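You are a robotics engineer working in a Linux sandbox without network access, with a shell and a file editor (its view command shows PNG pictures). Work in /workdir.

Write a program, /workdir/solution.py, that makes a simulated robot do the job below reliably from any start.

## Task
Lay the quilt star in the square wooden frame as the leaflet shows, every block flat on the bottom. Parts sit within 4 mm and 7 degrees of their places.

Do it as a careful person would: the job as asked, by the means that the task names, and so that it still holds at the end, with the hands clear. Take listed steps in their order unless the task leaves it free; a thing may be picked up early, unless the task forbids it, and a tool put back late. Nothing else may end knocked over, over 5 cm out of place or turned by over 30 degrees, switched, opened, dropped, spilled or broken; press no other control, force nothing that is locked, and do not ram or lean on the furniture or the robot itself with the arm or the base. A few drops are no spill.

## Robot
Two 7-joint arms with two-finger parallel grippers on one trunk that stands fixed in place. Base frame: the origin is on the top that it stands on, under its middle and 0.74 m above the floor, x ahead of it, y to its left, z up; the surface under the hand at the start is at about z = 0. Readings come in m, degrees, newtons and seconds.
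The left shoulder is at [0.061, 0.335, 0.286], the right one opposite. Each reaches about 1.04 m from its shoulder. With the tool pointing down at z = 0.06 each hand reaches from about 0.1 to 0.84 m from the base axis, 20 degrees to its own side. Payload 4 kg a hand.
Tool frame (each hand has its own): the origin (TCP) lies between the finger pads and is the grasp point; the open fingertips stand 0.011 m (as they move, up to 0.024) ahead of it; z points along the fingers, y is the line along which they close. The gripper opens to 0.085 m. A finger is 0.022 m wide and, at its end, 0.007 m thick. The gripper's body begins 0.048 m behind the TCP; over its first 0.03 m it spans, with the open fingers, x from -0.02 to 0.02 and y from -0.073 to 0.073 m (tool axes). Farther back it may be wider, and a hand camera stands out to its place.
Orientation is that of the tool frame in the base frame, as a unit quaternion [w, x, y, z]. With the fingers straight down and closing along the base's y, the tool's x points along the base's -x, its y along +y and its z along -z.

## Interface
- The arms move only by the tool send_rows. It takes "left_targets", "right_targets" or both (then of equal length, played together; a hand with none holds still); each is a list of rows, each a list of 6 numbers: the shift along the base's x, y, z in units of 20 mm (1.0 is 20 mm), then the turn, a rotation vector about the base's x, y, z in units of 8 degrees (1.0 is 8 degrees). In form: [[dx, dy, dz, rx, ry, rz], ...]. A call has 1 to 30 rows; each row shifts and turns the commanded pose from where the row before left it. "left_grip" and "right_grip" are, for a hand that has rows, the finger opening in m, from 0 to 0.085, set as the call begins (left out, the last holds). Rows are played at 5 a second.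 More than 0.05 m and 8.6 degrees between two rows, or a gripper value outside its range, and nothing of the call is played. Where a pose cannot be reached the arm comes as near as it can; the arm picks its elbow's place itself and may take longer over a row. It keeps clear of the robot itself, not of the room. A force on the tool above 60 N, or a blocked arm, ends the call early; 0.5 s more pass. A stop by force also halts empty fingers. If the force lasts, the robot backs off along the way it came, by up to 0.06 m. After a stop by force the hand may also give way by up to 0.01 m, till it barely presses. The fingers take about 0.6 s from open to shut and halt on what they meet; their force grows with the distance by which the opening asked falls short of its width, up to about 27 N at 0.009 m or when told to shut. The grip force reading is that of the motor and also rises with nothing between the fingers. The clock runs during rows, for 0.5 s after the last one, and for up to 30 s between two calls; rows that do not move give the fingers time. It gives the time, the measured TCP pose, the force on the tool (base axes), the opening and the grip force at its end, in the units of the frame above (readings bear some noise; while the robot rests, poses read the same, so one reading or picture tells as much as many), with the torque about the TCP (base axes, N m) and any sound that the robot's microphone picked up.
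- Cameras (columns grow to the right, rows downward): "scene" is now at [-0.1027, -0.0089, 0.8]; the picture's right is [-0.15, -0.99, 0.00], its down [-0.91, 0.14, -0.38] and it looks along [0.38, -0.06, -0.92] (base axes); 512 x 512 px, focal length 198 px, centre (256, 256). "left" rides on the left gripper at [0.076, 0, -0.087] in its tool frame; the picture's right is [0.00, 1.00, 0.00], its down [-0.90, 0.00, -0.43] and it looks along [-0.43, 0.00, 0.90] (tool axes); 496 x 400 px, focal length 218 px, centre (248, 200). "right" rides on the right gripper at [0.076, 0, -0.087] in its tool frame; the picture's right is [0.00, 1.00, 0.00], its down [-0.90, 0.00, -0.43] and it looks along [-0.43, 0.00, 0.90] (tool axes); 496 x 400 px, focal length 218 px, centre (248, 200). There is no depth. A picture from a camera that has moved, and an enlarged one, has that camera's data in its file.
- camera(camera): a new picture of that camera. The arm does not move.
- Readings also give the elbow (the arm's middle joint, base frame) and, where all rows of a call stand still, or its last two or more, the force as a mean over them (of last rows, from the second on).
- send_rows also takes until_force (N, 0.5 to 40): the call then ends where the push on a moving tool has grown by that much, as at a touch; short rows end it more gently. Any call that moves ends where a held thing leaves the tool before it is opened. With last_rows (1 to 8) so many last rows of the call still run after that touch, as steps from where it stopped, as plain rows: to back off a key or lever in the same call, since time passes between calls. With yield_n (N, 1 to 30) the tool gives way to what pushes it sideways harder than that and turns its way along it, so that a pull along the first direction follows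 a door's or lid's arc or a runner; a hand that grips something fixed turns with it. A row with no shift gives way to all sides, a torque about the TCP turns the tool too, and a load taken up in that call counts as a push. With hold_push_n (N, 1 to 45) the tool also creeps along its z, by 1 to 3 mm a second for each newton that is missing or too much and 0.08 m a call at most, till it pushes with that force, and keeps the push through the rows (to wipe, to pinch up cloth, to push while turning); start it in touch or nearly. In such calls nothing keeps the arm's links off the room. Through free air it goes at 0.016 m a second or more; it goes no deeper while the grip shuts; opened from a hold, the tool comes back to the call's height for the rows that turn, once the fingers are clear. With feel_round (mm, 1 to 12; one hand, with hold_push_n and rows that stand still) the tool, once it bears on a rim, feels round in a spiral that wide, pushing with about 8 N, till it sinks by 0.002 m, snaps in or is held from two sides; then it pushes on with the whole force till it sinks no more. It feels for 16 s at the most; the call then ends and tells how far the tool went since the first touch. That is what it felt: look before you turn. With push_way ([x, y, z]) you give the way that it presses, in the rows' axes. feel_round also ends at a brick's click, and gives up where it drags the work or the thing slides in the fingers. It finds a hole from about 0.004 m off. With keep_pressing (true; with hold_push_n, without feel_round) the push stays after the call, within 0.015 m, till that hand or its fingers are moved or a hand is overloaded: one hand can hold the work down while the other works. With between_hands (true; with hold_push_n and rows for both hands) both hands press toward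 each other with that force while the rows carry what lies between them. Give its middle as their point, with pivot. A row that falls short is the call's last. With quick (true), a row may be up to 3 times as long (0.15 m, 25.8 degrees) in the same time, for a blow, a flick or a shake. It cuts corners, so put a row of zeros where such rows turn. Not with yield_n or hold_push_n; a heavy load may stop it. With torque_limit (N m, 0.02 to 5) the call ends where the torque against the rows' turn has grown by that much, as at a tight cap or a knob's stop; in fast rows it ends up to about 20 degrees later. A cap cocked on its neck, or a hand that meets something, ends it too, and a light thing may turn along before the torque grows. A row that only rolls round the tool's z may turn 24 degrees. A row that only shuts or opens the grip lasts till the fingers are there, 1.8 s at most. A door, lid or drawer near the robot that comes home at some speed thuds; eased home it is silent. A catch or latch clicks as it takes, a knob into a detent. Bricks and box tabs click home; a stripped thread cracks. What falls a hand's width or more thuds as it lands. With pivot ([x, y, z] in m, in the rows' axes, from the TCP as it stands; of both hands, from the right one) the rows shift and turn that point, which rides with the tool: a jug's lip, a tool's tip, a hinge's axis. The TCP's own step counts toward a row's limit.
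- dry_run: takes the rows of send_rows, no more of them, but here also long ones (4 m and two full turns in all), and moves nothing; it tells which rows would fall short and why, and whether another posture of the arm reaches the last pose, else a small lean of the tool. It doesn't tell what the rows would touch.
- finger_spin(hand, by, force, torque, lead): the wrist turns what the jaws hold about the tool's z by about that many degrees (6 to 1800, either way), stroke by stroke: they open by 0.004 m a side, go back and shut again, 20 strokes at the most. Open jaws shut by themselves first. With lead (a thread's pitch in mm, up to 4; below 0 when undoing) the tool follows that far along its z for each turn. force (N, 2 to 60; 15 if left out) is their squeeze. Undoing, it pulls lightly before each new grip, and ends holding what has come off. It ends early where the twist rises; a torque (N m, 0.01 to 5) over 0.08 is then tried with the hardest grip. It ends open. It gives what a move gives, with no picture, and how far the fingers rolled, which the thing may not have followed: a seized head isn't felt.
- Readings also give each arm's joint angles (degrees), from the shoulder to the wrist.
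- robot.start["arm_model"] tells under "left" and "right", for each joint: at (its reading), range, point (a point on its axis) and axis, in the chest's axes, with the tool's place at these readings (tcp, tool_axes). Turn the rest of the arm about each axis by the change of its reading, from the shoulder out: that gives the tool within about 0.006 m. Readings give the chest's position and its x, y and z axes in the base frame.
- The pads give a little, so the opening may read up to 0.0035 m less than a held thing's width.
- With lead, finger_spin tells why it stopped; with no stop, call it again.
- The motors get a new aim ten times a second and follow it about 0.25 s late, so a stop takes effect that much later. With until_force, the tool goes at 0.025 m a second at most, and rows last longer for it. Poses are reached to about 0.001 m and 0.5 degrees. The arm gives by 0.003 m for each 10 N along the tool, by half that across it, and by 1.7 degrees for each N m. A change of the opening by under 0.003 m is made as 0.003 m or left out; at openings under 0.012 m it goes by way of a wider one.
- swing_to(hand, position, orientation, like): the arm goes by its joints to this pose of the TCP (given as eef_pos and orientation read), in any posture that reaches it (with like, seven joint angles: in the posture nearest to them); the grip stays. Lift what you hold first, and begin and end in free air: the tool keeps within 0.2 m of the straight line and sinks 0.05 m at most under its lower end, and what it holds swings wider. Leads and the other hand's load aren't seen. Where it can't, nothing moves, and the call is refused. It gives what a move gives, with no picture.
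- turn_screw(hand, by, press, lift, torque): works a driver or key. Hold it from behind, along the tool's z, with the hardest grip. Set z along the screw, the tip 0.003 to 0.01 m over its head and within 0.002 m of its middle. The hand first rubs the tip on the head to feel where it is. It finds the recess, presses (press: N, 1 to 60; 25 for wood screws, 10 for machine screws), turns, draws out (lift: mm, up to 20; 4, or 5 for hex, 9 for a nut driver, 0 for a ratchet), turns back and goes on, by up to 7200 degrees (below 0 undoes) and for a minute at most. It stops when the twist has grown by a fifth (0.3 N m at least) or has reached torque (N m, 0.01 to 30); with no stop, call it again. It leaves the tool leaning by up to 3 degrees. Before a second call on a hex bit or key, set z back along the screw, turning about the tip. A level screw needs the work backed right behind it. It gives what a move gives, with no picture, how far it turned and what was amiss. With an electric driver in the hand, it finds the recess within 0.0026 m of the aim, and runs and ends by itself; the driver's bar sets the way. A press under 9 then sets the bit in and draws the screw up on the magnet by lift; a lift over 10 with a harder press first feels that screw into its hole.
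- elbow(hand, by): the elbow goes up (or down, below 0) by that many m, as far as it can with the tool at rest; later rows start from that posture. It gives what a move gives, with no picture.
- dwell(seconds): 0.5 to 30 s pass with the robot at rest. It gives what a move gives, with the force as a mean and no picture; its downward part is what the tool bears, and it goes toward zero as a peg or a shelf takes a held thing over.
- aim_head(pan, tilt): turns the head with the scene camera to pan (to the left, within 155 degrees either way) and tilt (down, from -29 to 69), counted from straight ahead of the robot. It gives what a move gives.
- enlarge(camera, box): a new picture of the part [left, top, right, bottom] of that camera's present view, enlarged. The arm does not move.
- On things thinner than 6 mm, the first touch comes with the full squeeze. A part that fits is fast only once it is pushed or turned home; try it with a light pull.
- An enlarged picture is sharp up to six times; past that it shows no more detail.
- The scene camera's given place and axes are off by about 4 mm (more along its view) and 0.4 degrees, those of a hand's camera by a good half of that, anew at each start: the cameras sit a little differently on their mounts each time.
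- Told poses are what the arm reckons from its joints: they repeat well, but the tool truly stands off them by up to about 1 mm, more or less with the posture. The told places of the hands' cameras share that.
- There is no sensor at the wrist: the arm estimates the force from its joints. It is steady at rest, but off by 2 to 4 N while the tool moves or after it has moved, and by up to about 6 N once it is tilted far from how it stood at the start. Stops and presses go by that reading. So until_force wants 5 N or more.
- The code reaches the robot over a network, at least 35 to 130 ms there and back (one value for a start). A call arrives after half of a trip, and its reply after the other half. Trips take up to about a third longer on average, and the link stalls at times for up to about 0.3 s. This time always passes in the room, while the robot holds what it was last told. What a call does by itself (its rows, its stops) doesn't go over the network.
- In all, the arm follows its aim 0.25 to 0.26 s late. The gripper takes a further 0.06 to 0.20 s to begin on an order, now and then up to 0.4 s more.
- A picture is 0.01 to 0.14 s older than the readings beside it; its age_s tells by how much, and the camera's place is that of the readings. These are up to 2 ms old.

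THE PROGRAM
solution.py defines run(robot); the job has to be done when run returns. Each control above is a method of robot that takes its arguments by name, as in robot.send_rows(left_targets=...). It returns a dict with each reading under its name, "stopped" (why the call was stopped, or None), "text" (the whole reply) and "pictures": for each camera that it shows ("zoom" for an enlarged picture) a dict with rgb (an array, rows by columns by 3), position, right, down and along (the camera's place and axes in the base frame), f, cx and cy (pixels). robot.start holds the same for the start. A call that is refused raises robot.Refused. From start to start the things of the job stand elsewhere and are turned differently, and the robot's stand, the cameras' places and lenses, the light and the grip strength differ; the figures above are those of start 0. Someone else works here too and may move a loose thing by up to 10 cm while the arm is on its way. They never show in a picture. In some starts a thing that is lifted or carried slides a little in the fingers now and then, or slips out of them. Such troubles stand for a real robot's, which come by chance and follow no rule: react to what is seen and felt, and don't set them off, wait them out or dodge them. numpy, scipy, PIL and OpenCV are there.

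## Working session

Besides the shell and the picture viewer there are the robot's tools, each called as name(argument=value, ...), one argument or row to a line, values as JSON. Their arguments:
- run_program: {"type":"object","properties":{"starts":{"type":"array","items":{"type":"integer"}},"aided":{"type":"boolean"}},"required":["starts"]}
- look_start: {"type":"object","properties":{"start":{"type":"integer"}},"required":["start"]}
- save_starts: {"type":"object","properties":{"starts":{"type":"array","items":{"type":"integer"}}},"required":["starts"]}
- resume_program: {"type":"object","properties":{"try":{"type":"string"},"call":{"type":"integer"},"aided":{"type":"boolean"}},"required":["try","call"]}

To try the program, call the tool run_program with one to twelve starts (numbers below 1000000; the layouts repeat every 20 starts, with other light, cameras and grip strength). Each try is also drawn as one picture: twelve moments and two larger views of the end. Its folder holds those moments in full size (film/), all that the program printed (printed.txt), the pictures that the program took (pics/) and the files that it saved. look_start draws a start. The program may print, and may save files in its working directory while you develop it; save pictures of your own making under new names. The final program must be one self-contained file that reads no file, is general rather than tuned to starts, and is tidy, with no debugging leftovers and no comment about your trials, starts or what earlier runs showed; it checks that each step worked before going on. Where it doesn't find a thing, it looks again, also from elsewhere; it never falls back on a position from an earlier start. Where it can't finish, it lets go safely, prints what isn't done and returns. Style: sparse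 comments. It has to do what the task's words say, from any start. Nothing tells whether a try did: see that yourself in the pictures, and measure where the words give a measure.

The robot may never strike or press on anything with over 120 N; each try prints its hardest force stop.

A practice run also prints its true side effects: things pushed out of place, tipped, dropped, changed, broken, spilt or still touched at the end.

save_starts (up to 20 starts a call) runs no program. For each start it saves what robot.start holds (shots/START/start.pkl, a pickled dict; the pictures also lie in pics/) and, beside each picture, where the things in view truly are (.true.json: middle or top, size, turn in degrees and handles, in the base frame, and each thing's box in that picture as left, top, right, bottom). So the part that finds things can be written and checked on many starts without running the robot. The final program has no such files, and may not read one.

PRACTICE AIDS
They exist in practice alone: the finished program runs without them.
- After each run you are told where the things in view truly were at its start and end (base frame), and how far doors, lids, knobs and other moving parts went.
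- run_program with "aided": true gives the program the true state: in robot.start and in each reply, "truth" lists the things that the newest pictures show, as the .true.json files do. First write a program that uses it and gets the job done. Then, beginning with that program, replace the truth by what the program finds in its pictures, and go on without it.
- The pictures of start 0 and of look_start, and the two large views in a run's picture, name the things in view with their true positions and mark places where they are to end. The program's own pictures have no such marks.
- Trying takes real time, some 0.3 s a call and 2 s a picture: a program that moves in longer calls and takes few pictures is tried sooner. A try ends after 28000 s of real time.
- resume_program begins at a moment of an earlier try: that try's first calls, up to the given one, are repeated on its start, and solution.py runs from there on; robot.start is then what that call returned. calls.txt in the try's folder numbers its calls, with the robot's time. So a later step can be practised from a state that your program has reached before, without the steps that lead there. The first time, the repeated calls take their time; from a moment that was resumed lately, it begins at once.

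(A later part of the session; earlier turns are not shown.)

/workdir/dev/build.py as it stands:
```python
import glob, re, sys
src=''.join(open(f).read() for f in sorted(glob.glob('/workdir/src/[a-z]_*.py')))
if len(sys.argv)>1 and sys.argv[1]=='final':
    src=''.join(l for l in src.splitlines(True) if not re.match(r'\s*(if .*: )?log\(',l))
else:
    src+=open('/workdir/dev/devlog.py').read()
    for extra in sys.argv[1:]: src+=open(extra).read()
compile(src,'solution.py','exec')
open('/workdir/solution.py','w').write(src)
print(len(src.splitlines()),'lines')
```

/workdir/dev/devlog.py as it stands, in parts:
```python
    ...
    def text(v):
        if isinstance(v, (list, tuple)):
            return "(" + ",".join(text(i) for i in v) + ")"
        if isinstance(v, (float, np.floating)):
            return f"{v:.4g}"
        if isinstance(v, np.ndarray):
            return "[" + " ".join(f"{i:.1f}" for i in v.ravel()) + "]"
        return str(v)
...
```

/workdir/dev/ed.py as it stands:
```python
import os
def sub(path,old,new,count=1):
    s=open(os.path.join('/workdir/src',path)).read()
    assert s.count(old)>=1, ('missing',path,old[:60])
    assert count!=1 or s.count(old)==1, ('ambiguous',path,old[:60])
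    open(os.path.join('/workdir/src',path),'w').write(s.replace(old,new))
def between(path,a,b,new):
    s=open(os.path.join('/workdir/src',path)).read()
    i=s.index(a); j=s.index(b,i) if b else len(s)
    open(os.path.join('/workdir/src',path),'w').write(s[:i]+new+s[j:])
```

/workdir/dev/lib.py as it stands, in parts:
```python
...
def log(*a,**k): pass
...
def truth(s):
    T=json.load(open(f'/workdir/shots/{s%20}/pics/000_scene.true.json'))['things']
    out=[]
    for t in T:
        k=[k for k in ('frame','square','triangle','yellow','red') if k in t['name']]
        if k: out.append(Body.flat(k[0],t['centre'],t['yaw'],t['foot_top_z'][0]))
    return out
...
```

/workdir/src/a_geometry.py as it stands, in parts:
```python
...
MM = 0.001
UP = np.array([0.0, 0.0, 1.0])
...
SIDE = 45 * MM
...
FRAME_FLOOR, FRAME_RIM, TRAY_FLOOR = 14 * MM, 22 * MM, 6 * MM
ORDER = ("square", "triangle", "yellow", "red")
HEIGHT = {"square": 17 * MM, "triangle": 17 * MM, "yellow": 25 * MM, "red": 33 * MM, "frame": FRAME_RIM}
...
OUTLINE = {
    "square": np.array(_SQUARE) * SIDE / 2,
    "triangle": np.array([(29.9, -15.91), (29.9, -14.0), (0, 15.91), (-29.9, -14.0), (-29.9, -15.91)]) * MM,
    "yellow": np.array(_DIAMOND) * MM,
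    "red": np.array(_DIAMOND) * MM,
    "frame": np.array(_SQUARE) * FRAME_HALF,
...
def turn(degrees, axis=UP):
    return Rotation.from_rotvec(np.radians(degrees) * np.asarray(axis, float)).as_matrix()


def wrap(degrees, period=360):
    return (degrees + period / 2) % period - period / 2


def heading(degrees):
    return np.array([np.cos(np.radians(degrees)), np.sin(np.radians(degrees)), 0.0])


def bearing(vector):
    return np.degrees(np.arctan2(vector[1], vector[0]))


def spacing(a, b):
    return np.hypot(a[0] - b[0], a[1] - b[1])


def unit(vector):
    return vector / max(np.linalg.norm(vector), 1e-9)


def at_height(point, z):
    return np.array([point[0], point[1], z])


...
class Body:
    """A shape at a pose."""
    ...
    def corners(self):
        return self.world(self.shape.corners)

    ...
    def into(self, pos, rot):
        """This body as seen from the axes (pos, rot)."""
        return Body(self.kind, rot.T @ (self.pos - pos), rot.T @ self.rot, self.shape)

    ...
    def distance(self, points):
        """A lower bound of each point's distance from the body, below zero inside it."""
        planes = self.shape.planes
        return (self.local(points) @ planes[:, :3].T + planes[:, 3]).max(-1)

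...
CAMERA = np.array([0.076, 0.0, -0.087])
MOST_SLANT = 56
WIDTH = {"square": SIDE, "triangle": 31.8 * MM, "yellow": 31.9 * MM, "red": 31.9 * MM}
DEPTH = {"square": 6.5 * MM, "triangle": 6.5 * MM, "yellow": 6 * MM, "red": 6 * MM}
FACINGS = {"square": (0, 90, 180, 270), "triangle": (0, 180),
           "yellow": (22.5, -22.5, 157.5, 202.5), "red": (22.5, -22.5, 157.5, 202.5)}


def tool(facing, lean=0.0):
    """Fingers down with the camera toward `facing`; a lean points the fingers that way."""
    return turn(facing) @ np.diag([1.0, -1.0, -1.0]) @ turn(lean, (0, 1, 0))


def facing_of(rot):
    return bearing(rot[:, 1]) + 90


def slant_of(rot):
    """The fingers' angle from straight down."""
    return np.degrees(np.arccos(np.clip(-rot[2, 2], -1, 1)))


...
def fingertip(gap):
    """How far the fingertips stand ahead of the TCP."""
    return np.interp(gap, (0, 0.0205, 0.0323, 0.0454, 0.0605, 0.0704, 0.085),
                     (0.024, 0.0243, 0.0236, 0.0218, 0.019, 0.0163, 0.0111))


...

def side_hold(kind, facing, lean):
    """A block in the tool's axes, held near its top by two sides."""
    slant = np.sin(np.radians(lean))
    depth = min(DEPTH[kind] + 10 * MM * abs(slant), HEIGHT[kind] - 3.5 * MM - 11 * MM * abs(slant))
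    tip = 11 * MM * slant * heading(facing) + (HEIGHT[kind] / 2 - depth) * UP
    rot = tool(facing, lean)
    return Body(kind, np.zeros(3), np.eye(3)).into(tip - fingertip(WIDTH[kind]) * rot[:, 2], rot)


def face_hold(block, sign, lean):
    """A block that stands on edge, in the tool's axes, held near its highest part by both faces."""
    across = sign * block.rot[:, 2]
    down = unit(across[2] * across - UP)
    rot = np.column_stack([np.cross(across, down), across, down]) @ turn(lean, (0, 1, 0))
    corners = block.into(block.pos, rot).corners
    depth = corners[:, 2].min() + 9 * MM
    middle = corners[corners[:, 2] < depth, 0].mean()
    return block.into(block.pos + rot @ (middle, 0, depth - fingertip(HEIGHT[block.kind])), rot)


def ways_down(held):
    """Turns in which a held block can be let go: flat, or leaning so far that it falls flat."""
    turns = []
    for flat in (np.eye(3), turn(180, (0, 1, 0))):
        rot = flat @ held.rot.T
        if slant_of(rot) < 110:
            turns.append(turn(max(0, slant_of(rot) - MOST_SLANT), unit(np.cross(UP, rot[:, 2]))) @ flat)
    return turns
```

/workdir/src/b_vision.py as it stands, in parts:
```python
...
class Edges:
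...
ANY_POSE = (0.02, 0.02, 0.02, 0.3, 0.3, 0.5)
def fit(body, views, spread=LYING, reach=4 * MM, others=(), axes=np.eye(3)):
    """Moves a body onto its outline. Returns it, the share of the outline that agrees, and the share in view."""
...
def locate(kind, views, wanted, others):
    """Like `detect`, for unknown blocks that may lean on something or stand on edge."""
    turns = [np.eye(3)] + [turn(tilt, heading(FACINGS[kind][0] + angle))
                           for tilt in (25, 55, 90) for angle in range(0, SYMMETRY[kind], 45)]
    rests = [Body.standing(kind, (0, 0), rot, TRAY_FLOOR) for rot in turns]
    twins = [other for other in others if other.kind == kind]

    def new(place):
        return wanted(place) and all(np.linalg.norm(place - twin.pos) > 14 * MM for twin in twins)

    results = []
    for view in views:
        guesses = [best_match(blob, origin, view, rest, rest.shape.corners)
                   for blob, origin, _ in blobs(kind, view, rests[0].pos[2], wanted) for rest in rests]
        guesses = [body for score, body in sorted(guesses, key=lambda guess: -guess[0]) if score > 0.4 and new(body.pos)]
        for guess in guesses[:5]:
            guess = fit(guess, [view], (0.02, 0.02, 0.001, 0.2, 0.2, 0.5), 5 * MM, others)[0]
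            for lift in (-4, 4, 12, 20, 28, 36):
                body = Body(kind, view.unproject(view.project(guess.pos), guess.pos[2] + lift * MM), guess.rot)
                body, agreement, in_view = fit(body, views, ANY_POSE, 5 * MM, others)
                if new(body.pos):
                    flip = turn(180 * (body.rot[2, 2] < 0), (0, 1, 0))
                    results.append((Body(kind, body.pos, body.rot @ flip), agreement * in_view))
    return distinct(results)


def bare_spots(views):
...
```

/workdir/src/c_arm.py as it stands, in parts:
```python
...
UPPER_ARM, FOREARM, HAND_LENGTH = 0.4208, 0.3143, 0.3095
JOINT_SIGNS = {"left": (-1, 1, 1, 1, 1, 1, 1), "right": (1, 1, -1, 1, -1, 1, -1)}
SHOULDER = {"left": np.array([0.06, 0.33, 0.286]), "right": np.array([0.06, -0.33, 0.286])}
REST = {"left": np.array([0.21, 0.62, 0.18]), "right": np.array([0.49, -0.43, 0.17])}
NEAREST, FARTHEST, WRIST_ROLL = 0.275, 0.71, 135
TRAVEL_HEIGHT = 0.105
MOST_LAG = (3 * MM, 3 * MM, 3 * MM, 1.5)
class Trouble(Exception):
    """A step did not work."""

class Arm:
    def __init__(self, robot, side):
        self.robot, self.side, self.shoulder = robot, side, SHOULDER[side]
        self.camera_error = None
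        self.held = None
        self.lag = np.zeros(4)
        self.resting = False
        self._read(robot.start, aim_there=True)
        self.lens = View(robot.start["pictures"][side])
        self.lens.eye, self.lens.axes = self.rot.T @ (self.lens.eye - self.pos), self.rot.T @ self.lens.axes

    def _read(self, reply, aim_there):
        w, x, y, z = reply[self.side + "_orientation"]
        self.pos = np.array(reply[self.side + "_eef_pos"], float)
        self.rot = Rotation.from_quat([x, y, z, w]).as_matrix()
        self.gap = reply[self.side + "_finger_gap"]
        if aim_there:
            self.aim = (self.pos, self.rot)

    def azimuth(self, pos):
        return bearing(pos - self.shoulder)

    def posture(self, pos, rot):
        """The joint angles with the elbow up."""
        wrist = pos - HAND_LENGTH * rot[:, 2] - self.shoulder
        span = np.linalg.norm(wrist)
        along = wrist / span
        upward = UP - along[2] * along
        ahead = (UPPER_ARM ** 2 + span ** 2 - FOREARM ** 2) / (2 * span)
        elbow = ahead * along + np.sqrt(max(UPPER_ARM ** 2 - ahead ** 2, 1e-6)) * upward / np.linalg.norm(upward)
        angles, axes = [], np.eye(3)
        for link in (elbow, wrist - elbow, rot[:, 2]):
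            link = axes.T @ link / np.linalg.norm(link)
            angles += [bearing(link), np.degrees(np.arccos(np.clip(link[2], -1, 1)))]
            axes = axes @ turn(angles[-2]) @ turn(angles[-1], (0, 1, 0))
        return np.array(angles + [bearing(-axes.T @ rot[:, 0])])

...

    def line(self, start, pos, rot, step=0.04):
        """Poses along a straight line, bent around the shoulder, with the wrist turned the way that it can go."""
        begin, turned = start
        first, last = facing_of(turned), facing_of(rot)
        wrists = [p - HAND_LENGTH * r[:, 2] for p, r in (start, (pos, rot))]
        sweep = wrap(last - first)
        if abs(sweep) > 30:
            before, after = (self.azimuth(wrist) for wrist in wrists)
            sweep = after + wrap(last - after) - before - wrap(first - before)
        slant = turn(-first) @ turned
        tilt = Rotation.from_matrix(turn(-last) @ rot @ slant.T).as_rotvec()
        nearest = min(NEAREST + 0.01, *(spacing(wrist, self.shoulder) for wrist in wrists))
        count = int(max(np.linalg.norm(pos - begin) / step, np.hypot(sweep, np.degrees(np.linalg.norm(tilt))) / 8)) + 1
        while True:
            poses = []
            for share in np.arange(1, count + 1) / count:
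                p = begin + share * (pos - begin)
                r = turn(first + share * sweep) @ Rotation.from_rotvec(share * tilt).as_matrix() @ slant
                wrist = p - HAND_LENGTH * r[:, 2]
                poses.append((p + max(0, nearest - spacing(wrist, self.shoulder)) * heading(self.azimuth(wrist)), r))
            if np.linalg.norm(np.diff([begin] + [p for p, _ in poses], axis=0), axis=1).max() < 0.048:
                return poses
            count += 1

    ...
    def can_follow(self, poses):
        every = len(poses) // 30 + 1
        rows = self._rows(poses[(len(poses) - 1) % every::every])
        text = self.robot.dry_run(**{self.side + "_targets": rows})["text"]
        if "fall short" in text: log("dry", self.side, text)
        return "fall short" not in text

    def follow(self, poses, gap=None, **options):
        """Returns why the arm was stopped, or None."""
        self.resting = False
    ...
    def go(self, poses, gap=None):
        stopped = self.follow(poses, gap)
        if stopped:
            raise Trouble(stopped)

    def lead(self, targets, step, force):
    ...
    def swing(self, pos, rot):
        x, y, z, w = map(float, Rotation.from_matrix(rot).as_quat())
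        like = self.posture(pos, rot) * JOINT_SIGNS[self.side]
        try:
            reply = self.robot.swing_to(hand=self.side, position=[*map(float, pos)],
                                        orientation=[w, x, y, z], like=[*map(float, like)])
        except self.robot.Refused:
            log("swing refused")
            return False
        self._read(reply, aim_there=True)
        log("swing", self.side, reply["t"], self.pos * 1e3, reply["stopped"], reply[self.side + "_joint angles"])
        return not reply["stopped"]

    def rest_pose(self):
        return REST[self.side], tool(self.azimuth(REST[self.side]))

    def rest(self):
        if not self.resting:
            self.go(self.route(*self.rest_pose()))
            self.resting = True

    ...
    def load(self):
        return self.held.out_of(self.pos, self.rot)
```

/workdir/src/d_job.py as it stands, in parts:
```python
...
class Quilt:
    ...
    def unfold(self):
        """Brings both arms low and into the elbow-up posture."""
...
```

```bash
cd /workdir && cat dev/devlog.py dev/elbows.py dev/lib.py dev/locs.py; cp -r src bak/src_012; python3 dev/build.py; ls runs/012_start9 | head -30; nproc; free -g
```

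```text
def log(*items, start=None):
    np.set_printoptions(precision=2, suppress=True, linewidth=250)
    def text(v):
        if isinstance(v, (list, tuple)):
            return "(" + ",".join(text(i) for i in v) + ")"
        if isinstance(v, (float, np.floating)):
            return f"{v:.4g}"
        if isinstance(v, np.ndarray):
            return "[" + " ".join(f"{i:.1f}" for i in v.ravel()) + "]"
        return str(v)
    with open("log.txt", "a") as f:
        print(*map(text, items), file=f)


import pickle, sys as _sys
_fit, _fit_lying, _count = fit, fit_lying, [0]


def _pack(b):
    return (b.kind, b.pos, b.rot, None if b.kind in SHAPE else b.shape.corners)


def _record(tag, body, views, others, result, **more):
    _count[0] += 1
    name = f"case_{_count[0]:03d}_{tag}_{body.kind}_{round(100 * result[1])}.pkl"
    pickle.dump(dict(body=_pack(body), result=_pack(result[0]), others=[_pack(o) for o in others], **more,
                     views=[dict(jpg=cv2.imencode(".png", v.raw)[1], position=v.eye, right=v.axes[:, 0], down=v.axes[:, 1], along=v.axes[:, 2],
                                 f=v.focal, cx=v.centre[0], cy=v.centre[1], screens=[_pack(o) for o in v.screens]) for v in views]), open(name, "wb"))
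    log("   case", name)


_view_init = View.__init__


def _init(self, picture, screens=()):
    _view_init(self, picture, screens)
    self.raw = np.ascontiguousarray(picture["rgb"], np.uint8)


View.__init__ = _init


def fit(body, views, spread=LYING, reach=4 * MM, others=(), axes=np.eye(3)):
    result = _fit(body, views, spread, reach, others, axes)
    tag = _sys._getframe(1).f_code.co_name
    if tag in ("measure_held", "measure_frame", "inspect") and result[1] < (0.7 if tag == "inspect" else 0.85) and _count[0] < 25:
        _record(tag, body, views, others, result, spread=spread, reach=reach, axes=axes)
    return result


def fit_lying(body, views, others):
    result = _fit_lying(body, views, others)
    if result[1] < 0.85 and _count[0] < 25:
        _record("lying", body, views, others, result)
    return result


_locate = locate


def locate(kind, views, wanted, others):
    import time
    t0 = time.process_time()
    result = _locate(kind, views, wanted, others)
    caller = _sys._getframe(1).f_locals
    block = caller.get("block")
    log("   locate", kind, round(time.process_time() - t0, 1), "s", [(b.pos * 1e3, round(b.tilt), round(q, 2)) for b, q in result[:3]])
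    if block is not None:
        _record("locate", block, views, others, result[0] if result else (block, 0))
    return result
import re,sys,glob,numpy as np
for d in sys.argv[1:]:
    E={'l':[],'r':[]}
    for l in open(d+'/log.txt'):
        m=re.match(r'  go (.) .* el \[(.*?)\]',l)
        if m: E[m[1]].append([float(v) for v in m[2].split()])
    print(d,*[(k,np.min(v,0),np.max(v,0), 'zmax@x>36: %.0f'%max([e[2] for e in v if e[0]>36]+[0])) for k,v in E.items()])
import json, glob, os, numpy as np
from PIL import Image
_src=''.join(open(f).read() for f in sorted(glob.glob('/workdir/src/[a-z]_*.py')))
def log(*a,**k): pass
exec(compile(_src,'sol','exec'))
def load(path):
    p=json.load(open(path.replace('.png','.json')))
    p['rgb']=np.array(Image.open(path).convert('RGB'))
    return p
def truth(s):
    T=json.load(open(f'/workdir/shots/{s%20}/pics/000_scene.true.json'))['things']
    out=[]
    for t in T:
        k=[k for k in ('frame','square','triangle','yellow','red') if k in t['name']]
        if k: out.append(Body.flat(k[0],t['centre'],t['yaw'],t['foot_top_z'][0]))
    return out
def overlay(view,bodies,scale=1,col=(0,255,255),im=None):
    if im is None: im=cv2.resize(view.rgb.clip(0,255).astype(np.uint8),None,fx=scale,fy=scale,interpolation=cv2.INTER_CUBIC)
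    for b in bodies:
        for p,q,_ in visible_edges(b,view):
            px=view.project(b.world([p,q]))*scale-0.5
            cv2.polylines(im,[np.round(px.clip(-1e4,1e4)*16).astype(np.int32)],False,col,1,cv2.LINE_AA,4)
    return im
def mont(ims,cols,out='/tmp/m.png'):
    w=max(i.shape[1] for i in ims); h=max(i.shape[0] for i in ims)
    W=np.zeros((h*((len(ims)+cols-1)//cols),w*cols,3),np.uint8)
    for j,im in enumerate(ims): W[(j//cols)*h:(j//cols)*h+im.shape[0],(j%cols)*w:(j%cols)*w+im.shape[1]]=im
    Image.fromarray(W).save(out)
import pickle
def unpack(t): return Body(t[0],t[1],t[2],None if t[3] is None else Shape(t[3]))
def case(path):
    c=pickle.load(open(path,'rb'))
    c['body']=unpack(c['body']); c['result']=unpack(c['result']); c['others']=[unpack(o) for o in c['others']]
    c['views']=[View(dict(v,rgb=cv2.imdecode(v['jpg'],1)),[unpack(o) for o in v['screens']]) for v in c['views']]
    return c
import sys; sys.path.insert(0,'/workdir/dev')
from lib import *
ims=[]
for f in sys.argv[1:]:
    c=case(f); r=c['result']
    for v in c['views'][::2]:
        im=overlay(v,[r]); p=v.project(r.pos).astype(int)
        im=cv2.copyMakeBorder(im,120,120,120,120,cv2.BORDER_CONSTANT)[max(0,p[1]+20):p[1]+220,max(0,p[0]+20):p[0]+220]
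        if im.shape[:2]!=(200,200): im=np.zeros((200,200,3),np.uint8)
        im=np.ascontiguousarray(im)
        cv2.putText(im,f.split('/')[-2][9:]+f.split('/')[-1][4:8]+' %s t%d'%(f[-6:-4],r.tilt),(2,12),0,0.42,(255,255,255),1); ims.append(im)
mont(ims,8)
1569 lines
calls.txt
case_001_lying_square_34.pkl
case_002_locate_square_100.pkl
case_003_lying_square_12.pkl
case_004_locate_square_94.pkl
case_005_measure_frame_rim_75.pkl
case_006_lying_square_0.pkl
case_007_locate_square_84.pkl
film
film.png
log.txt
pics
printed.txt
solution.py
2
               total        used        free      shared  buff/cache   available
Mem:               3           0           3           0           0           3
Swap:              0           0           0
```

```bash
cd /workdir && python3 - <<'E'
import pickle,numpy as np
np.set_printoptions(precision=3,suppress=True,linewidth=160)
s=pickle.load(open('shots/0/start.pkl','rb'))
for side in ('left','right'):
    m=s['arm_model'][side]
    print(side)
    if isinstance(m,dict):
        for k,v in m.items():
            if k=='joints':
                for j in v: print('  ',j)
            else: print(k,v)
E
```

```text
left
at [13.1, 25.26, -27.9, 85.12, 12.11, 72.56, 137.69]
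range [[-175.0, 175.0], [-126.0, 126.0], [-175.0, 175.0], [2.0, 145.0], [-175.0, 175.0], [-117.0, 117.0], [-175.0, 175.0]]
point [[0.06, 0.33, -0.1283], [0.0612, 0.3352, 0.0], [0.1501, 0.3211, 0.1903], [0.2336, 0.2959, 0.3818], [0.3768, 0.157, 0.3208], [0.4514, 0.0888, 0.2892], [0.4514, 0.0886, 0.1217]]
axis [[0.0, 0.0, -1.0], [0.2267, 0.974, 0.0], [0.4157, -0.0967, 0.9044], [0.6125, 0.7649, -0.1997], [0.7053, -0.6428, -0.2988], [0.6737, 0.739, 0.0005], [0.0009, -0.0002, -1.0]]
slides [False, False, False, False, False, False, False]
tcp [0.4515, 0.0886, -0.0203]
tool_axes [[-1.0, 0.0008, -0.0009], [0.0008, 1.0, -0.0002], [0.0009, -0.0002, -1.0]]
right
at [123.58, -32.15, 75.96, 101.37, 31.16, 87.68, 128.6]
range [[-175.0, 175.0], [-126.0, 126.0], [-175.0, 175.0], [2.0, 145.0], [-175.0, 175.0], [-117.0, 117.0], [-175.0, 175.0]]
point [[0.06, -0.33, -0.1283], [0.0645, -0.327, 0.0], [0.1317, -0.4168, 0.1782], [0.1895, -0.5065, 0.3596], [0.3151, -0.3402, 0.3545], [0.3809, -0.2573, 0.3502], [0.3809, -0.2572, 0.1827]]
axis [[0.0, 0.0, 1.0], [-0.8331, -0.5532, 0.0], [-0.2944, 0.4433, -0.8467], [-0.6565, 0.55, 0.5162], [-0.6229, -0.7813, 0.0403], [-0.7819, 0.6234, -0.0009], [-0.0008, 0.0004, 1.0]]
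slides [False, False, False, False, False, False, False]
tcp [0.3811, -0.2573, 0.0407]
tool_axes [[-1.0, -0.0006, -0.0008], [-0.0006, 1.0, -0.0004], [0.0008, -0.0004, -1.0]]
```

```bash
cd /workdir && python3 dev/elbows.py runs/012_* runs/011_start2 2>&1 | cut -c1-260; python3 - <<'E'
import sys; sys.path.insert(0,'/workdir/dev')
from lib import *
P=np.array([b.pos for s in range(20) for b in truth(s) if b.kind!='frame'])
print(P.min(0),P.max(0))
F=np.array([b.pos for s in range(20) for b in truth(s) if b.kind=='frame'])
print(F.min(0),F.max(0))
print(np.sort(P[:,1])[:12].round(3), np.sort(P[:,1])[-12:].round(3))
E
grep -n "blocked\|TROUBLE" runs/012_*/log.txt | cut -c1-220 | grep -v "test drop" | awk '!s[substr($0,1,16) substr($0,index($0,"TROUBLE"),40)]++' | head -40
```

```text
runs/012_start0 ('l', array([ 8.5,  2.5, 44.7]), array([39.2, 41.9, 69.9]), 'zmax@x>36: 54') ('r', array([  3.4, -54.5,  46.2]), array([37.5,  0.2, 70. ]), 'zmax@x>36: 49')
runs/012_start10 ('l', array([-9.5, -1.7, 37.3]), array([41. , 72.3, 69.6]), 'zmax@x>36: 57') ('r', array([ 14.5, -45.4,  43. ]), array([30.2,  5.6, 68.6]), 'zmax@x>36: 0')
runs/012_start6 ('l', array([-9.2, -2.9, 35.9]), array([47.1, 69.3, 68.6]), 'zmax@x>36: 58') ('r', array([  3.2, -53.7,  42.5]), array([33. ,  6.6, 69.1]), 'zmax@x>36: 0')
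runs/012_start7 ('l', array([-0.5, -6.8, 28.7]), array([48. , 46.6, 70.3]), 'zmax@x>36: 58') ('r', array([  2.3, -45. ,  49.6]), array([34.2,  0.7, 70. ]), 'zmax@x>36: 0')
runs/012_start8 ('l', array([ 3.3, -4.8, 38.9]), array([42.1, 53.2, 69.6]), 'zmax@x>36: 58') ('r', array([ 12.6, -45. ,  44.4]), array([39.4,  2.1, 69.5]), 'zmax@x>36: 54')
runs/012_start9 ('l', array([ 8.7, 16.6, 49.9]), array([40.8, 50.9, 69.6]), 'zmax@x>36: 58') ('r', array([ 15.9, -35.6,  49.4]), array([35.6, -1.8, 68.8]), 'zmax@x>36: 0')
runs/011_start2 ('l', array([-5.7,  1. , -9.4]), array([21. , 18.1, -0.2]), 'zmax@x>36: 0') ('r', array([-1.3, -3.3, -2.4]), array([ 9.1, 10.5,  0.1]), 'zmax@x>36: 0')
[ 0.079  -0.526   0.0085] [0.504  0.416  0.0225]
[ 0.302 -0.173  0.011] [0.428 0.077 0.011]
[-0.526 -0.52  -0.515 -0.511 -0.474 -0.464 -0.453 -0.44  -0.434 -0.434
 -0.432 -0.431] [0.367 0.377 0.378 0.378 0.381 0.416 0.416 0.416 0.416 0.416 0.416 0.416]
runs/012_start0/log.txt:147:TROUBLE stopped in row 5 (right hand): the held thing left the tool; the commanded pose is now the measured one
runs/012_start0/log.txt:295:  go r 351.2 aim [419.9 -455.4 60.3] err [0.8 0.8 56.2] [-0.9 0.2 0.6] F (-1.6,-0.5,1.1) gap 0.0173 j7 75.2 el [35.6 -52.3 51.4] stopped in row 15 (right hand): the arm was blocked; the comman
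runs/012_start0/log.txt:296:TROUBLE stopped in row 15 (right hand): the arm was blocked; the commanded pose is now the measured one
runs/012_start0/log.txt:303:  go r 354.1 aim [405.0 -460.9 67.2] err [15.8 6.8 49.7] [-0.9 0.5 26.8] F (-1.7,-0.4,2.5) gap 0.0173 j7 75.1 el [35.5 -52.4 51.6] stopped in row 2 (right hand): the arm was blocked; the comma
runs/012_start0/log.txt:304:TROUBLE stopped in row 2 (right hand): the arm was blocked; the commanded pose is now the measured one
runs/012_start0/log.txt:311:  go r 357.1 aim [415.2 -459.8 66.3] err [5.2 5.3 47.3] [-1.0 -0.4 0.7] F (-1.5,-1.6,2.3) gap 0.0173 j7 75.7 el [35.5 -52.5 51.4] stopped in row 2 (right hand): the arm was blocked; the comman
runs/012_start0/log.txt:319:  go r 359.9 aim [415.9 -460.3 66.0] err [4.8 6.0 48.3] [-0.8 -0.7 -0.7] F (-2,-0.6,1.1) gap 0.0173 j7 76 el [35.5 -52.5 51.3] stopped in row 2 (right hand): the arm was blocked; the commanded
runs/012_start0/log.txt:327:  go r 362.7 aim [415.7 -460.1 66.2] err [3.2 5.6 43.3] [-0.5 -0.4 0.2] F (-1.9,-1.1,2.4) gap 0.0173 j7 76.3 el [35.7 -52.7 51.0] stopped in row 2 (right hand): the arm was blocked (forearm on
runs/012_start0/log.txt:338:  go r 370.7 aim [425.7 -469.5 58.2] err [-4.7 17.1 -11.8] [-0.6 -0.5 0.0] F (-0.7,-1.3,1.4) gap 0.0241 j7 78.4 el [37.4 -54.5 46.6] stopped in row 3 (right hand): the arm was blocked (hand on
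runs/012_start0/log.txt:339:TROUBLE stopped in row 3 (right hand): the arm was blocked (hand on something outside); the commanded pose is now the measured one
runs/012_start0/log.txt:340:  go r 371.7 aim [398.0 -395.1 150.0] err [22.9 -57.3 -91.2] [51.7 -38.5 98.1] F (-3,-2.4,2.3) gap 0.0853 j7 77.9 el [37.0 -54.3 47.5] stopped in row 2 (right hand): the arm was blocked; the c
runs/012_start0/log.txt:342:  go r 372.8 aim [398.0 -395.1 150.0] err [22.9 -56.7 -73.9] [51.8 -38.5 98.1] F (-1.3,-0.7,1.7) gap 0.0853 j7 77 el [36.5 -53.9 48.7] stopped in row 3 (right hand): the arm was blocked; the c
runs/012_start0/log.txt:422:blocked by red [284.8 -335.3 21.1]
runs/012_start0/log.txt:513:TROUBLE the fingers met something
runs/012_start0/log.txt:534:blocked by triangle [358.5 -148.1 22.2]
runs/012_start0/log.txt:535:blocked by triangle [336.4 -123.2 21.7]
runs/012_start0/log.txt:536:blocked by triangle [358.5 -148.1 22.2]
runs/012_start0/log.txt:585:blocked by triangle [357.9 -147.8 22.5]
runs/012_start0/log.txt:586:blocked by triangle [336.9 -123.5 22.5]
runs/012_start0/log.txt:587:blocked by triangle [357.9 -147.8 22.5]
runs/012_start0/log.txt:634:blocked by triangle [358.0 -148.2 22.5]
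runs/012_start0/log.txt:635:blocked by triangle [336.1 -124.9 22.5]
runs/012_start0/log.txt:636:blocked by triangle [358.0 -148.2 22.5]
runs/012_start0/log.txt:683:blocked by triangle [358.5 -148.4 22.5]
runs/012_start0/log.txt:684:blocked by triangle [337.1 -124.0 22.5]
runs/012_start0/log.txt:685:blocked by triangle [358.5 -148.4 22.5]
runs/012_start10/log.txt:324:TROUBLE the arm fell short
runs/012_start6/log.txt:324:  go r 366.4 aim [375.4 -388.7 60.4] err [3.7 25.1 66.3] [-2.5 -2.7 6.8] F (0.7,-0.6,-0.3) gap 0.018 j7 68.1 el [29.8 -52.7 57.2] stopped in row 16 (right hand): the arm was blocked (forearm o
runs/012_start6/log.txt:325:TROUBLE stopped in row 16 (right hand): the arm was blocked (forearm on something outside); the commanded pose is now the measured one
runs/012_start6/log.txt:332:  go r 369.4 aim [382.3 -373.4 53.2] err [-0.2 13.1 66.9] [-2.5 0.0 4.4] F (0.2,0.8,0) gap 0.018 j7 68.6 el [30.3 -53.1 56.4] stopped in row 2 (right hand): the arm was blocked; the commanded 
runs/012_start6/log.txt:333:TROUBLE stopped in row 2 (right hand): the arm was blocked; the commanded pose is now the measured one
runs/012_start6/log.txt:339:  go r 372.4 aim [380.6 -373.9 52.9] err [3.8 15.7 62.3] [-2.0 -0.5 4.0] F (0.3,-0.8,-0.1) gap 0.018 j7 69.8 el [30.4 -53.5 56.1] stopped in row 3 (right hand): the arm was blocked; the comman
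runs/012_start6/log.txt:340:TROUBLE stopped in row 3 (right hand): the arm was blocked; the commanded pose is now the measured one
runs/012_start6/log.txt:347:  go r 375.5 aim [379.8 -374.2 52.5] err [5.8 17.6 60.5] [-1.5 -0.6 4.6] F (-0.2,0.6,-0.3) gap 0.018 j7 70.4 el [30.5 -53.7 55.8] stopped in row 2 (right hand): the arm was blocked (forearm on
runs/012_start6/log.txt:536:TROUBLE a block is out of reach
runs/012_start7/log.txt:57:TROUBLE stopped in row 5 (left hand): the held thing left the tool; the commanded pose is now the measured one
runs/012_start7/log.txt:104:TROUBLE stopped in row 7 (left hand): the held thing left the tool; the commanded pose is now the measured one
runs/012_start7/log.txt:188:TROUBLE the frame is not where it was
runs/012_start7/log.txt:283:TROUBLE stopped in row 14 (right hand): the held thing left the tool; the commanded pose is now the measured one
runs/012_start7/log.txt:429:blocked by red [330.7 -306.7 18.7]
```

```bash
cd /workdir && cat > dev/x_lean.py <<'E'


def run(robot):
    q = Quilt(robot)
    q.unfold()
    arm = q.arms[0]
    for x, y in ((0.25, 0.05), (0.42, 0.1), (0.45, -0.1), (0.42, 0.38)):
        pos = np.array([x, y, 0.04])
        arm.go(arm.route(at_height(pos, 0.13), tool(arm.azimuth(pos))))
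        for lean in (30, 56):
            row = []
            for rel in range(-150, 181, 30):
                rot = tool(arm.azimuth(pos) + rel, lean)
                span = spacing(pos - HAND_LENGTH * rot[:, 2], arm.shoulder)
                if not 0.2 < span < 0.71:
                    row.append("     -   "); continue
                ok = arm.can_follow(arm.route(pos, rot, 0.13))
                p = arm.posture(pos, rot)
                row.append(f"{'Y' if ok else 'n'}{p[5]:3.0f}/{p[6]:4.0f}")
            print(x, y, lean, *row)
    pos = np.array([0.42, -0.05, 0.13])
    for rel, lean in ((0, 45), (60, 45), (-90, 50), (120, 45), (-130, 0), (130, 0)):
        rot = tool(arm.azimuth(pos) + rel, lean)
        route = arm.route(pos, rot, 0.13)
        if not arm.can_follow(route):
            print(rel, lean, "no"); continue
        arm.follow(route)
        r = robot.dwell(seconds=0.5)
        print(rel, lean, r["t"], arm.posture(pos, rot).round(), r["left_joint angles"], r["left_elbow"], (arm.pos - pos).round(4))
        r = robot.elbow(hand="left", by=0.2)
        print("   elbow", r["t"], r["left_joint angles"], r["left_elbow"], (np.array(r["left_eef_pos"]) - pos).round(4), r["stopped"])
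        if rel == 60: print(r["text"][:400])
        arm.follow(arm.route(pos, tool(arm.azimuth(pos)), 0.13))
        r = robot.dwell(seconds=0.5)
        print("   back", r["t"], r["left_joint angles"], r["left_elbow"], (arm.pos - pos).round(4))
E
python3 dev/build.py dev/x_lean.py
```

```text
1604 lines
```

run_program(
  starts=[1],
)

```text
start 1: the program ran to its end; ended at 115 s after 124 calls; force stops 0; side effects: none; picture: runs/013_start1/film.png
truly, at the start (base frame, m): square wooden frame middle [0.302, 0.046, 0.011], turned 176.0 degrees; square block middle [0.174, 0.296, 0.009], turned -133.0 degrees; square block middle [0.337, 0.366, 0.015], turned -93.0 degrees; square block middle [0.413, 0.366, 0.015], turned -89.0 degrees; square block middle [0.489, 0.366, 0.015], turned -92.0 degrees; triangle block middle [0.239, -0.303, 0.015], turned 139.0 degrees; triangle block middle [0.331, -0.319, 0.015], turned -40.0 degrees; triangle block middle [0.398, -0.324, 0.015], turned -86.0 degrees; triangle block middle [0.474, -0.32, 0.015], turned -89.0 degrees; yellow diamond block middle [0.172, 0.22, 0.013], turned -165.0 degrees; yellow diamond block middle [0.337, 0.253, 0.019], turned -93.0 degrees; yellow diamond block middle [0.413, 0.253, 0.019], turned -89.0 degrees; yellow diamond block middle [0.499, 0.214, 0.019], turned -56.0 degrees; red diamond block middle [0.24, -0.216, 0.023], turned -85.0 degrees; red diamond block middle [0.316, -0.212, 0.023], turned -90.0 degrees; red diamond block middle [0.405, -0.2, 0.023], turned 80.0 degrees
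truly, at the end (base frame, m): square wooden frame middle [0.302, 0.046, 0.011], turned 176.0 degrees; square block middle [0.174, 0.296, 0.009], turned -133.0 degrees; square block middle [0.337, 0.366, 0.015], turned -93.0 degrees; square block middle [0.413, 0.366, 0.015], turned -89.0 degrees; square block middle [0.489, 0.366, 0.015], turned -92.0 degrees; triangle block middle [0.239, -0.303, 0.015], turned 139.0 degrees; triangle block middle [0.331, -0.319, 0.015], turned -40.0 degrees; triangle block middle [0.398, -0.324, 0.015], turned -86.0 degrees; triangle block middle [0.474, -0.32, 0.015], turned -89.0 degrees; yellow diamond block middle [0.172, 0.22, 0.013], turned -165.0 degrees; yellow diamond block middle [0.337, 0.253, 0.019], turned -93.0 degrees; yellow diamond block middle [0.413, 0.253, 0.019], turned -89.0 degrees; yellow diamond block middle [0.499, 0.214, 0.019], turned -56.0 degrees; red diamond block middle [0.24, -0.216, 0.023], turned -85.0 degrees; red diamond block middle [0.316, -0.212, 0.023], turned -90.0 degrees; red diamond block middle [0.405, -0.2, 0.023], turned 80.0 degrees
 Y 83/ 162 Y 67/ 165 Y 55/-175      -         -         -    Y 55/ 175 Y 67/-165 Y 83/-162 Y 97/-168 Y102/-180
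0 45 48.8 [ -47.   30.   -0.  133.  180.   28. -180.] [71.6, 33.3, 34.4, 133.5, 30.2, -32.8, -35.7] [0.14, 0.1099, 0.6351] [0. 0. 0.]
   elbow 50.0 [65.7, 31.9, 26.0, 133.4, 23.4, -30.8, -27.4] [0.1581, 0.1279, 0.6421] [ 0.  0. -0.] None
   back 53.5 [33.1, 40.9, -22.7, 84.9, 17.4, 57.7, -13.3] [0.2919, 0.186, 0.606] [0. 0. 0.]
60 45 57.6 [ -71.   41.    0.  104.   63.   52. -133.] [101.6, 48.9, 48.5, 105.6, 20.0, 30.3, -97.5] [0.0028, 0.0149, 0.559] [ 0.  0. -0.]
   elbow 60.0 [77.0, 40.5, 9.0, 104.6, 58.8, 47.2, -129.8] [0.1269, 0.0641, 0.6049] [0. 0. 0.] None
t: 60.0
left_eef_pos: [0.4203, -0.0492, 0.1301]
left_orientation: [-0.044, 0.917, 0.106, 0.381]
left_ft_force: [0.1, -0.1, -0.7]
left_moment: [-0.17, -0.08, 0.2]
left_finger_gap: 0.0851
left_gripper_force: 0.1
left_joint angles: [77.0, 40.5, 9.0, 104.6, 58.8, 47.2, -129.8]
left_elbow: [0.1269, 0.0641, 0.6049]
left hand out of reach, approached as far as the arm can: row 1
right_eef_pos: [0.49, -0.
   back 64.6 [19.7, 48.8, -49.8, 84.2, 39.1, 65.2, -29.3] [0.357, 0.2321, 0.5669] [ 0.  0. -0.]
-90 50 69.0 [-22.  54.   0.  78. -45.  79. 136.] [-8.6, 86.8, -90.4, 76.3, 39.1, 74.7, 75.4] [0.4729, 0.4051, 0.316] [0. 0. 0.]
   elbow 72.2 [5.9, 58.4, -32.3, 76.8, -21.1, 68.8, 119.7] [0.4148, 0.3002, 0.5092] [ 0. -0. -0.] None
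   back 76.5 [62.9, 40.2, 28.0, 86.4, -20.8, 58.4, 17.2] [0.19, 0.089, 0.6051] [0. 0. 0.]
120 45 82.0 [ -63.   63.   -0.   52.   30.  100. -141.] [85.5, 76.1, 73.0, 53.3, -25.7, 99.3, -106.4] [0.1021, -0.078, 0.3809] [ 0. -0.  0.]
   elbow 84.7 [69.2, 63.0, 15.8, 52.2, 18.6, 97.1, -133.8] [0.1988, -0.0192, 0.476] [0. 0. 0.] None
   back 90.1 [28.0, 43.0, -31.9, 84.5, 24.4, 59.5, -18.6] [0.3139, 0.2019, 0.596] [ 0.  0. -0.]
-130 0 95.4 [-47.  39.   0.  85.  -0.  56. 130.] [15.8, 54.4, -61.7, 83.5, 49.2, 71.8, 93.8] [0.3892, 0.2461, 0.535] [ 0. -0.  0.]
   elbow 97.8 [36.3, 40.1, -17.2, 84.6, 13.3, 57.4, 120.0] [0.2808, 0.1751, 0.6091] [0. 0. 0.] None
   back 103.0 [56.4, 39.1, 17.1, 85.6, -13.0, 57.4, 11.3] [0.2131, 0.1109, 0.6109] [ 0.  0. -0.]
130 0 108.3 [ -47.   39.   -0.   85.    0.   56. -130.] [74.5, 45.9, 50.4, 86.7, -37.6, 65.0, -99.5] [0.1492, 0.0371, 0.5749] [ 0. -0.  0.]
   elbow 110.2 [58.8, 39.2, 20.7, 86.2, -15.4, 57.1, -116.9] [0.2041, 0.1041, 0.6099] [0. 0. 0.] None
   back 115.3 [38.6, 39.7, -13.2, 84.6, 10.0, 57.1, -7.5] [0.273, 0.167, 0.6101] [ 0.  0. -0.]
```

```bash
cd /workdir && head -9 runs/013_start1/printed.txt; grep dry runs/013_start1/log.txt | cut -c1-260 | head -8
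```

```text
0.25 0.05 30 Y 62/ 167 Y 53/ 157 Y 41/ 154 Y 30/ 166 n 35/-171      -    n 35/ 171 Y 30/-166 Y 41/-154 Y 53/-157 Y 62/-167 Y 65/-180
0.25 0.05 56 Y 93/ 170 Y 80/ 164 Y 65/ 168 Y 54/-171      -         -         -    n 54/ 171 Y 65/-168 Y 80/-164 Y 93/-170 Y 97/-180
0.42 0.1 30 Y 74/ 164 Y 63/ 150 Y 48/ 141 Y 32/ 144 Y 25/ 166 Y 27/-180 Y 25/-166 Y 32/-144 Y 48/-141 Y 63/-150 Y 74/-164 Y 78/-180
0.42 0.1 56 Y108/ 164 Y 91/ 156 Y 71/ 157 Y 57/ 174 Y 68/-159      -    Y 68/ 159 Y 57/-174 Y 71/-157 Y 91/-156 Y108/-164 n116/ 180
0.45 -0.1 30      -    Y 85/ 138 Y 63/ 123 Y 41/ 113 Y 19/ 109 Y  4/ 180 Y 19/-109 Y 41/-113 Y 63/-123 Y 85/-138      -         -   
0.45 -0.1 56      -         -    Y 83/ 136 Y 58/ 149 Y 52/ 174 Y 60/ 180 Y 52/-174 Y 58/-149 Y 83/-136      -         -         -   
0.42 0.38 30 Y 65/ 166 Y 56/ 155 Y 43/ 150 Y 31/ 160 Y 31/-177 n 39/-180 Y 31/ 177 Y 31/-160 Y 43/-150 Y 56/-155 Y 65/-166 Y 68/-180
0.42 0.38 56 Y 97/ 168 Y 83/ 162 Y 67/ 165 Y 55/-175      -         -         -    Y 55/ 175 Y 67/-165 Y 83/-162 Y 97/-168 Y102/-180
0 45 48.8 [ -47.   30.   -0.  133.  180.   28. -180.] [71.6, 33.3, 34.4, 133.5, 30.2, -32.8, -35.7] [0.14, 0.1099, 0.6351] [0. 0. 0.]
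dry left left hand would fall short: row 10, 11 (row 10: joint 4 at its end (1 is at the shoulder); short by 0.019 m and 0.0 degrees; no clear posture reaches the last pose from here; it does with the tool turned by [-11.0, 8.0, -5.0] degrees about the base ax
dry left left hand would fall short: row 10, 11 (row 10: joint 4 at its end (1 is at the shoulder); short by 0.019 m and 0.0 degrees; no clear posture reaches the last pose from here; it does with the tool turned by [12.0, -6.0, 7.0] degrees about the base axe
dry left left hand would fall short: row 13, 14, 15, 16, 17 (row 13: the arm would meet the robot's body; short by 0.017 m and 0.0 degrees; no clear posture reaches the last pose from here; it does with the tool turned by [-5.0, -11.0, -9.0] degrees about the 
dry left left hand would fall short: row 12, 13 (row 12: joint 6 at its end (1 is at the shoulder); short by 0.0 m and 9.0 degrees; another posture of the arm reaches the last pose)
dry left left hand would fall short: row 6, 7, 8, 9, 10 (row 6: joint 4 at its end (1 is at the shoulder); short by 0.006 m and 0.0 degrees; no clear posture reaches the last pose from here; it does with the tool turned by [-10.0, 9.0, -5.0] degrees about the 
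```

```bash
cd /workdir && cat > /tmp/e1.py <<'E'
import sys; sys.path.insert(0,'/workdir/dev')
from ed import *
G,V,A,J='a_geometry.py','b_vision.py','c_arm.py','d_job.py'

# ---- geometry
sub(G,'''WIDTH = {"square": SIDE, "triangle": 31.8 * MM, "yellow": 31.9 * MM, "red": 31.9 * MM}
''','')
sub(G,'''           "yellow": (22.5, -22.5, 157.5, 202.5), "red": (22.5, -22.5, 157.5, 202.5)}
''','''           "yellow": (22.5, -22.5, 157.5, 202.5), "red": (22.5, -22.5, 157.5, 202.5)}
BY_CORNERS = {"square": (45, 135, 225, 315), "triangle": (45, 90, 135, 225, 270, 315),
              "yellow": (0, 180), "red": (0, 180)}
''')
between(G,'def side_hold(','def face_hold(','''def side_hold(kind, facing, lean):
    """A block in the tool's axes, held near its top by two sides or corners."""
    along, across = (OUTLINE[kind] @ turn(facing)[:2, :2]).T
    contacts = [along[np.abs(across - end) < 0.3 * MM] for end in (across.min(), across.max())]
    pinch = (max(contact.min() for contact in contacts) + min(contact.max() for contact in contacts)) / 2
    slant = np.sin(np.radians(lean))
    depth = min(DEPTH[kind] + 10 * MM * abs(slant), HEIGHT[kind] - 3.5 * MM - 11 * MM * abs(slant))
    tip = turn(facing) @ (pinch - np.clip(pinch, -4 * MM, 4 * MM) + 11 * MM * slant,
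                          (across.min() + across.max()) / 2, HEIGHT[kind] / 2 - depth)
    rot = tool(facing, lean)
    return Body(kind, np.zeros(3), np.eye(3)).into(tip - fingertip(np.ptp(across)) * rot[:, 2], rot)


''')
between(G,'def ways_down(',None,'''def ways_down(held):
    """Turns in which a held block can be let go: flat, or leaning so far that it falls flat."""
    turns = []
    for flat in (np.eye(3), turn(180, (0, 1, 0))):
        rot = flat @ held.rot.T
        raised = turn(max(0, slant_of(rot) - MOST_SLANT), unit(np.cross(UP, rot[:, 2])))
        if slant_of(rot) < 110 and (raised @ rot @ CAMERA)[2] > 0.035:
            turns.append(raised @ flat)
    return turns
''')

# ---- arm
sub(A,'''NEAREST, FARTHEST, WRIST_ROLL = 0.275, 0.71, 135
''','''NEAREST, FARTHEST, WRIST_ROLL, WRIST_BEND = 0.275, 0.71, 135, 112
RIGHT_LIMIT = -0.46  # a wall stands on that side
''')
sub(A,'''        self.resting = False
        self._read(robot.start''','''        self.resting = False
        self.failures = []
        self._read(robot.start''')
sub(A,'''        self.gap = reply[self.side + "_finger_gap"]
''','''        self.gap, self.elbow = reply[self.side + "_finger_gap"], reply[self.side + "_elbow"]
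''')
between(A,'    def posture(','    def line(','''    def roll(self, pos, rot):
        return wrap(facing_of(rot) - self.azimuth(wrist_of(pos, rot)))

    def elbow_for(self, wrist, swing=0.0):
        """The elbow's place, swung to the right from the top of its circle."""
        span, along = np.linalg.norm(wrist - self.shoulder), unit(wrist - self.shoulder)
        ahead = (UPPER_ARM ** 2 + span ** 2 - FOREARM ** 2) / (2 * span)
        outward = turn(swing, along) @ unit(UP - along[2] * along)
        return self.shoulder + ahead * along + np.sqrt(max(UPPER_ARM ** 2 - ahead ** 2, 0)) * outward

    def posture(self, pos, rot):
        """The joint angles with the elbow up."""
        wrist = wrist_of(pos, rot)
        elbow = self.elbow_for(wrist)
        angles, axes = [], np.eye(3)
        for link in (elbow - self.shoulder, wrist - elbow, rot[:, 2]):
            link = axes.T @ unit(link)
            angles += [bearing(link), np.degrees(np.arccos(np.clip(link[2], -1, 1)))]
            axes = axes @ turn(angles[-2]) @ turn(angles[-1], (0, 1, 0))
        return np.array(angles + [bearing(-axes.T @ rot[:, 0])]) * JOINT_SIGNS[self.side]

    def strain(self, pos, rot):
        """Zero for an easy pose; more near the arm's limits, the trunk or the room, and where a move has failed."""
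        wrist, camera, roll = wrist_of(pos, rot), pos + rot @ CAMERA, self.roll(pos, rot)
        span = spacing(wrist, self.shoulder)
        if (not NEAREST - 0.005 < span < FARTHEST or abs(roll) > WRIST_ROLL or camera[2] < 0.07
                or slant_of(rot) > MOST_SLANT + 1 or wrist[1] < min(RIGHT_LIMIT, pos[1] - 0.03)):
            return np.inf
        elbow = self.elbow_for(wrist, 0.33 * roll + 60 * rot[:, 2] @ heading(self.azimuth(wrist) + 90))
        hand = pos + np.array([(0, 0.04, -0.07), (0, -0.04, -0.07), (0.06, 0, -0.09), (0, 0, -0.2)]) @ rot.T
        room = min(spacing(point, post) for point in hand for post in (*SHOULDER.values(), (0.01, 0))) - 0.085
        if room < 0 or unit(wrist - elbow) @ rot[:, 2] < np.cos(np.radians(WRIST_BEND)):
            return np.inf
        excess = (span - 0.66) / 2, 0.03 - room, camera[0] - 0.535, wrist[0] - 0.5, 2 * (RIGHT_LIMIT - elbow[1])
        failed = sum(cost for p, r, cost in self.failures if spacing(p, pos) < 15 * MM and np.trace(r.T @ rot) > 2.98)
        return (max(0, abs(roll) - 70) / 50) ** 2 + slant_of(rot) / 10 + 60 * np.maximum(excess, 0).sum() + failed

    def failure(self, pose, why, cost=15):
        self.failures.append((*pose, cost))
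        log("FAIL", self.side, pose[0] * 1e3, round(facing_of(pose[1])), why)
        return Trouble(why)

''')
sub(A,'''class Arm:
''','''def wrist_of(pos, rot):
    return pos - HAND_LENGTH * rot[:, 2]


class Arm:
''')
sub(A,'''        wrists = [p - HAND_LENGTH * r[:, 2] for p, r in (start, (pos, rot))]
''','''        wrists = wrist_of(*start), wrist_of(pos, rot)
''')
sub(A,'''                wrist = p - HAND_LENGTH * r[:, 2]
''','''                wrist = wrist_of(p, r)
''')
sub(A,'''        if "fall short" in text: log("dry", self.side, text)
        return "fall short" not in text
''','''        if "fall short" in text:
            self.failures.append((*poses[-1], 30))
            log("dry", self.side, poses[-1][0] * 1e3, round(facing_of(poses[-1][1])), round(slant_of(poses[-1][1])), text[:150])
        return "fall short" not in text
''')
sub(A,'''        if stopped:
            raise Trouble(stopped)
''','''        if stopped and "left the tool" in stopped:
            raise Trouble("a block slipped out")
        if stopped:
            raise self.failure(poses[-1], stopped)

    def travel(self, route, gap=None):
        """Goes somewhere empty-handed, and raises the elbow again if it has sagged."""
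        self.go(route, gap)
        sag = self.elbow_for(wrist_of(*self.aim))[2] - self.elbow[2]
        if sag > 0.04 and abs(self.roll(*self.aim)) < 60 and slant_of(self.rot) < 20:
            reply = self.robot.elbow(hand=self.side, by=float(sag))
            self._read(reply, aim_there=bool(reply["stopped"]))
            log("  elbow", self.side[0], round(sag, 2), np.array(self.elbow) * 100, (self.pos - self.aim[0]) * 1e3)
''')
sub(A,'''        like = self.posture(pos, rot) * JOINT_SIGNS[self.side]
''','')
sub(A,'like=[*map(float, like)])','like=[*map(float, self.posture(pos, rot))])')
sub(A,'''            self.go(self.route(*self.rest_pose()))''','''            self.travel(self.route(*self.rest_pose()))''')

# ---- vision
sub(V,'''                body, agreement, in_view = fit(body, views, ANY_POSE, 5 * MM, others)
                if new(body.pos):
                    flip = turn(180 * (body.rot[2, 2] < 0), (0, 1, 0))
                    results.append((Body(kind, body.pos, body.rot @ flip), agreement * in_view))
''','''                body, agreement, in_view = fit(body, views, ANY_POSE, 5 * MM, others)
                borne = body.foot < TRAY_FLOOR + 6 * MM or any(
                    other.distance(body.pos) < body.shape.radius for other in others)
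                if new(body.pos) and borne and body.foot > -6 * MM:
                    flip = turn(180 * (body.rot[2, 2] < 0), (0, 1, 0))
                    results.append((Body(kind, body.pos, body.rot @ flip), agreement * in_view))
''')
E
python3 /tmp/e1.py; python3 - <<'E'
import sys; sys.path.insert(0,'/workdir/dev')
from lib import *
np.set_printoptions(precision=2,suppress=True)
for k in ORDER:
    for f in FACINGS[k]+BY_CORNERS[k]:
        h=side_hold(k,f,0); print(k,f,h.pos*1e3,(h.corners[:,1].min()*1e3).round(2),(h.corners[:,1].max()*1e3).round(2), len(ways_down(h)), [len(ways_down(side_hold(k,f,l))) for l in (-20,45)])
E
```

```text
square 0 [ 0.    0.   23.85] -22.5 22.5 1 [1, 1]
square 90 [ 0.    0.   23.85] -22.5 22.5 1 [1, 1]
square 180 [ 0.    0.   23.85] -22.5 22.5 1 [1, 1]
square 270 [ 0.    0.   23.85] -22.5 22.5 1 [1, 1]
square 45 [ 0.    0.   20.14] -31.82 31.82 1 [1, 1]
square 135 [ 0.    0.   20.14] -31.82 31.82 1 [1, 1]
square 225 [ 0.    0.   20.14] -31.82 31.82 1 [1, 1]
square 315 [ 0.    0.   20.14] -31.82 31.82 1 [1, 1]
triangle 0 [ 0.    0.   25.63] -15.91 15.91 1 [1, 1]
triangle 180 [ 0.    0.   25.63] -15.91 15.91 1 [1, 1]
triangle 45 [ -5.89 -10.57  24.04] -21.82 21.82 1 [1, 1]
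triangle 90 [10.96 -0.   21.13] -29.9 29.9 1 [1, 1]
triangle 135 [-5.89 10.57 24.04] -21.82 21.82 1 [1, 1]
triangle 225 [ 5.89 10.57 24.04] -21.82 21.82 1 [1, 1]
triangle 270 [-10.96   0.    21.13] -29.9 29.9 1 [1, 1]
triangle 315 [  5.89 -10.57  24.04] -21.82 21.82 1 [1, 1]
yellow 22.5 [ 0.    0.   30.13] -15.92 15.92 1 [1, 1]
yellow -22.5 [ 0.    0.   30.13] -15.92 15.92 1 [1, 1]
yellow 157.5 [ 0.    0.   30.13] -15.92 15.92 1 [1, 1]
yellow 202.5 [ 0.    0.   30.13] -15.92 15.92 1 [1, 1]
yellow 0 [ 0.    0.   29.81] -17.22 17.22 1 [1, 1]
yellow 180 [ 0.    0.   29.81] -17.22 17.22 1 [1, 1]
red 22.5 [ 0.    0.   34.13] -15.92 15.92 1 [1, 1]
red -22.5 [ 0.    0.   34.13] -15.92 15.92 1 [1, 1]
red 157.5 [ 0.    0.   34.13] -15.92 15.92 1 [1, 1]
red 202.5 [ 0.    0.   34.13] -15.92 15.92 1 [1, 1]
red 0 [ 0.    0.   33.81] -17.22 17.22 1 [1, 1]
red 180 [ 0.    0.   33.81] -17.22 17.22 1 [1, 1]
```

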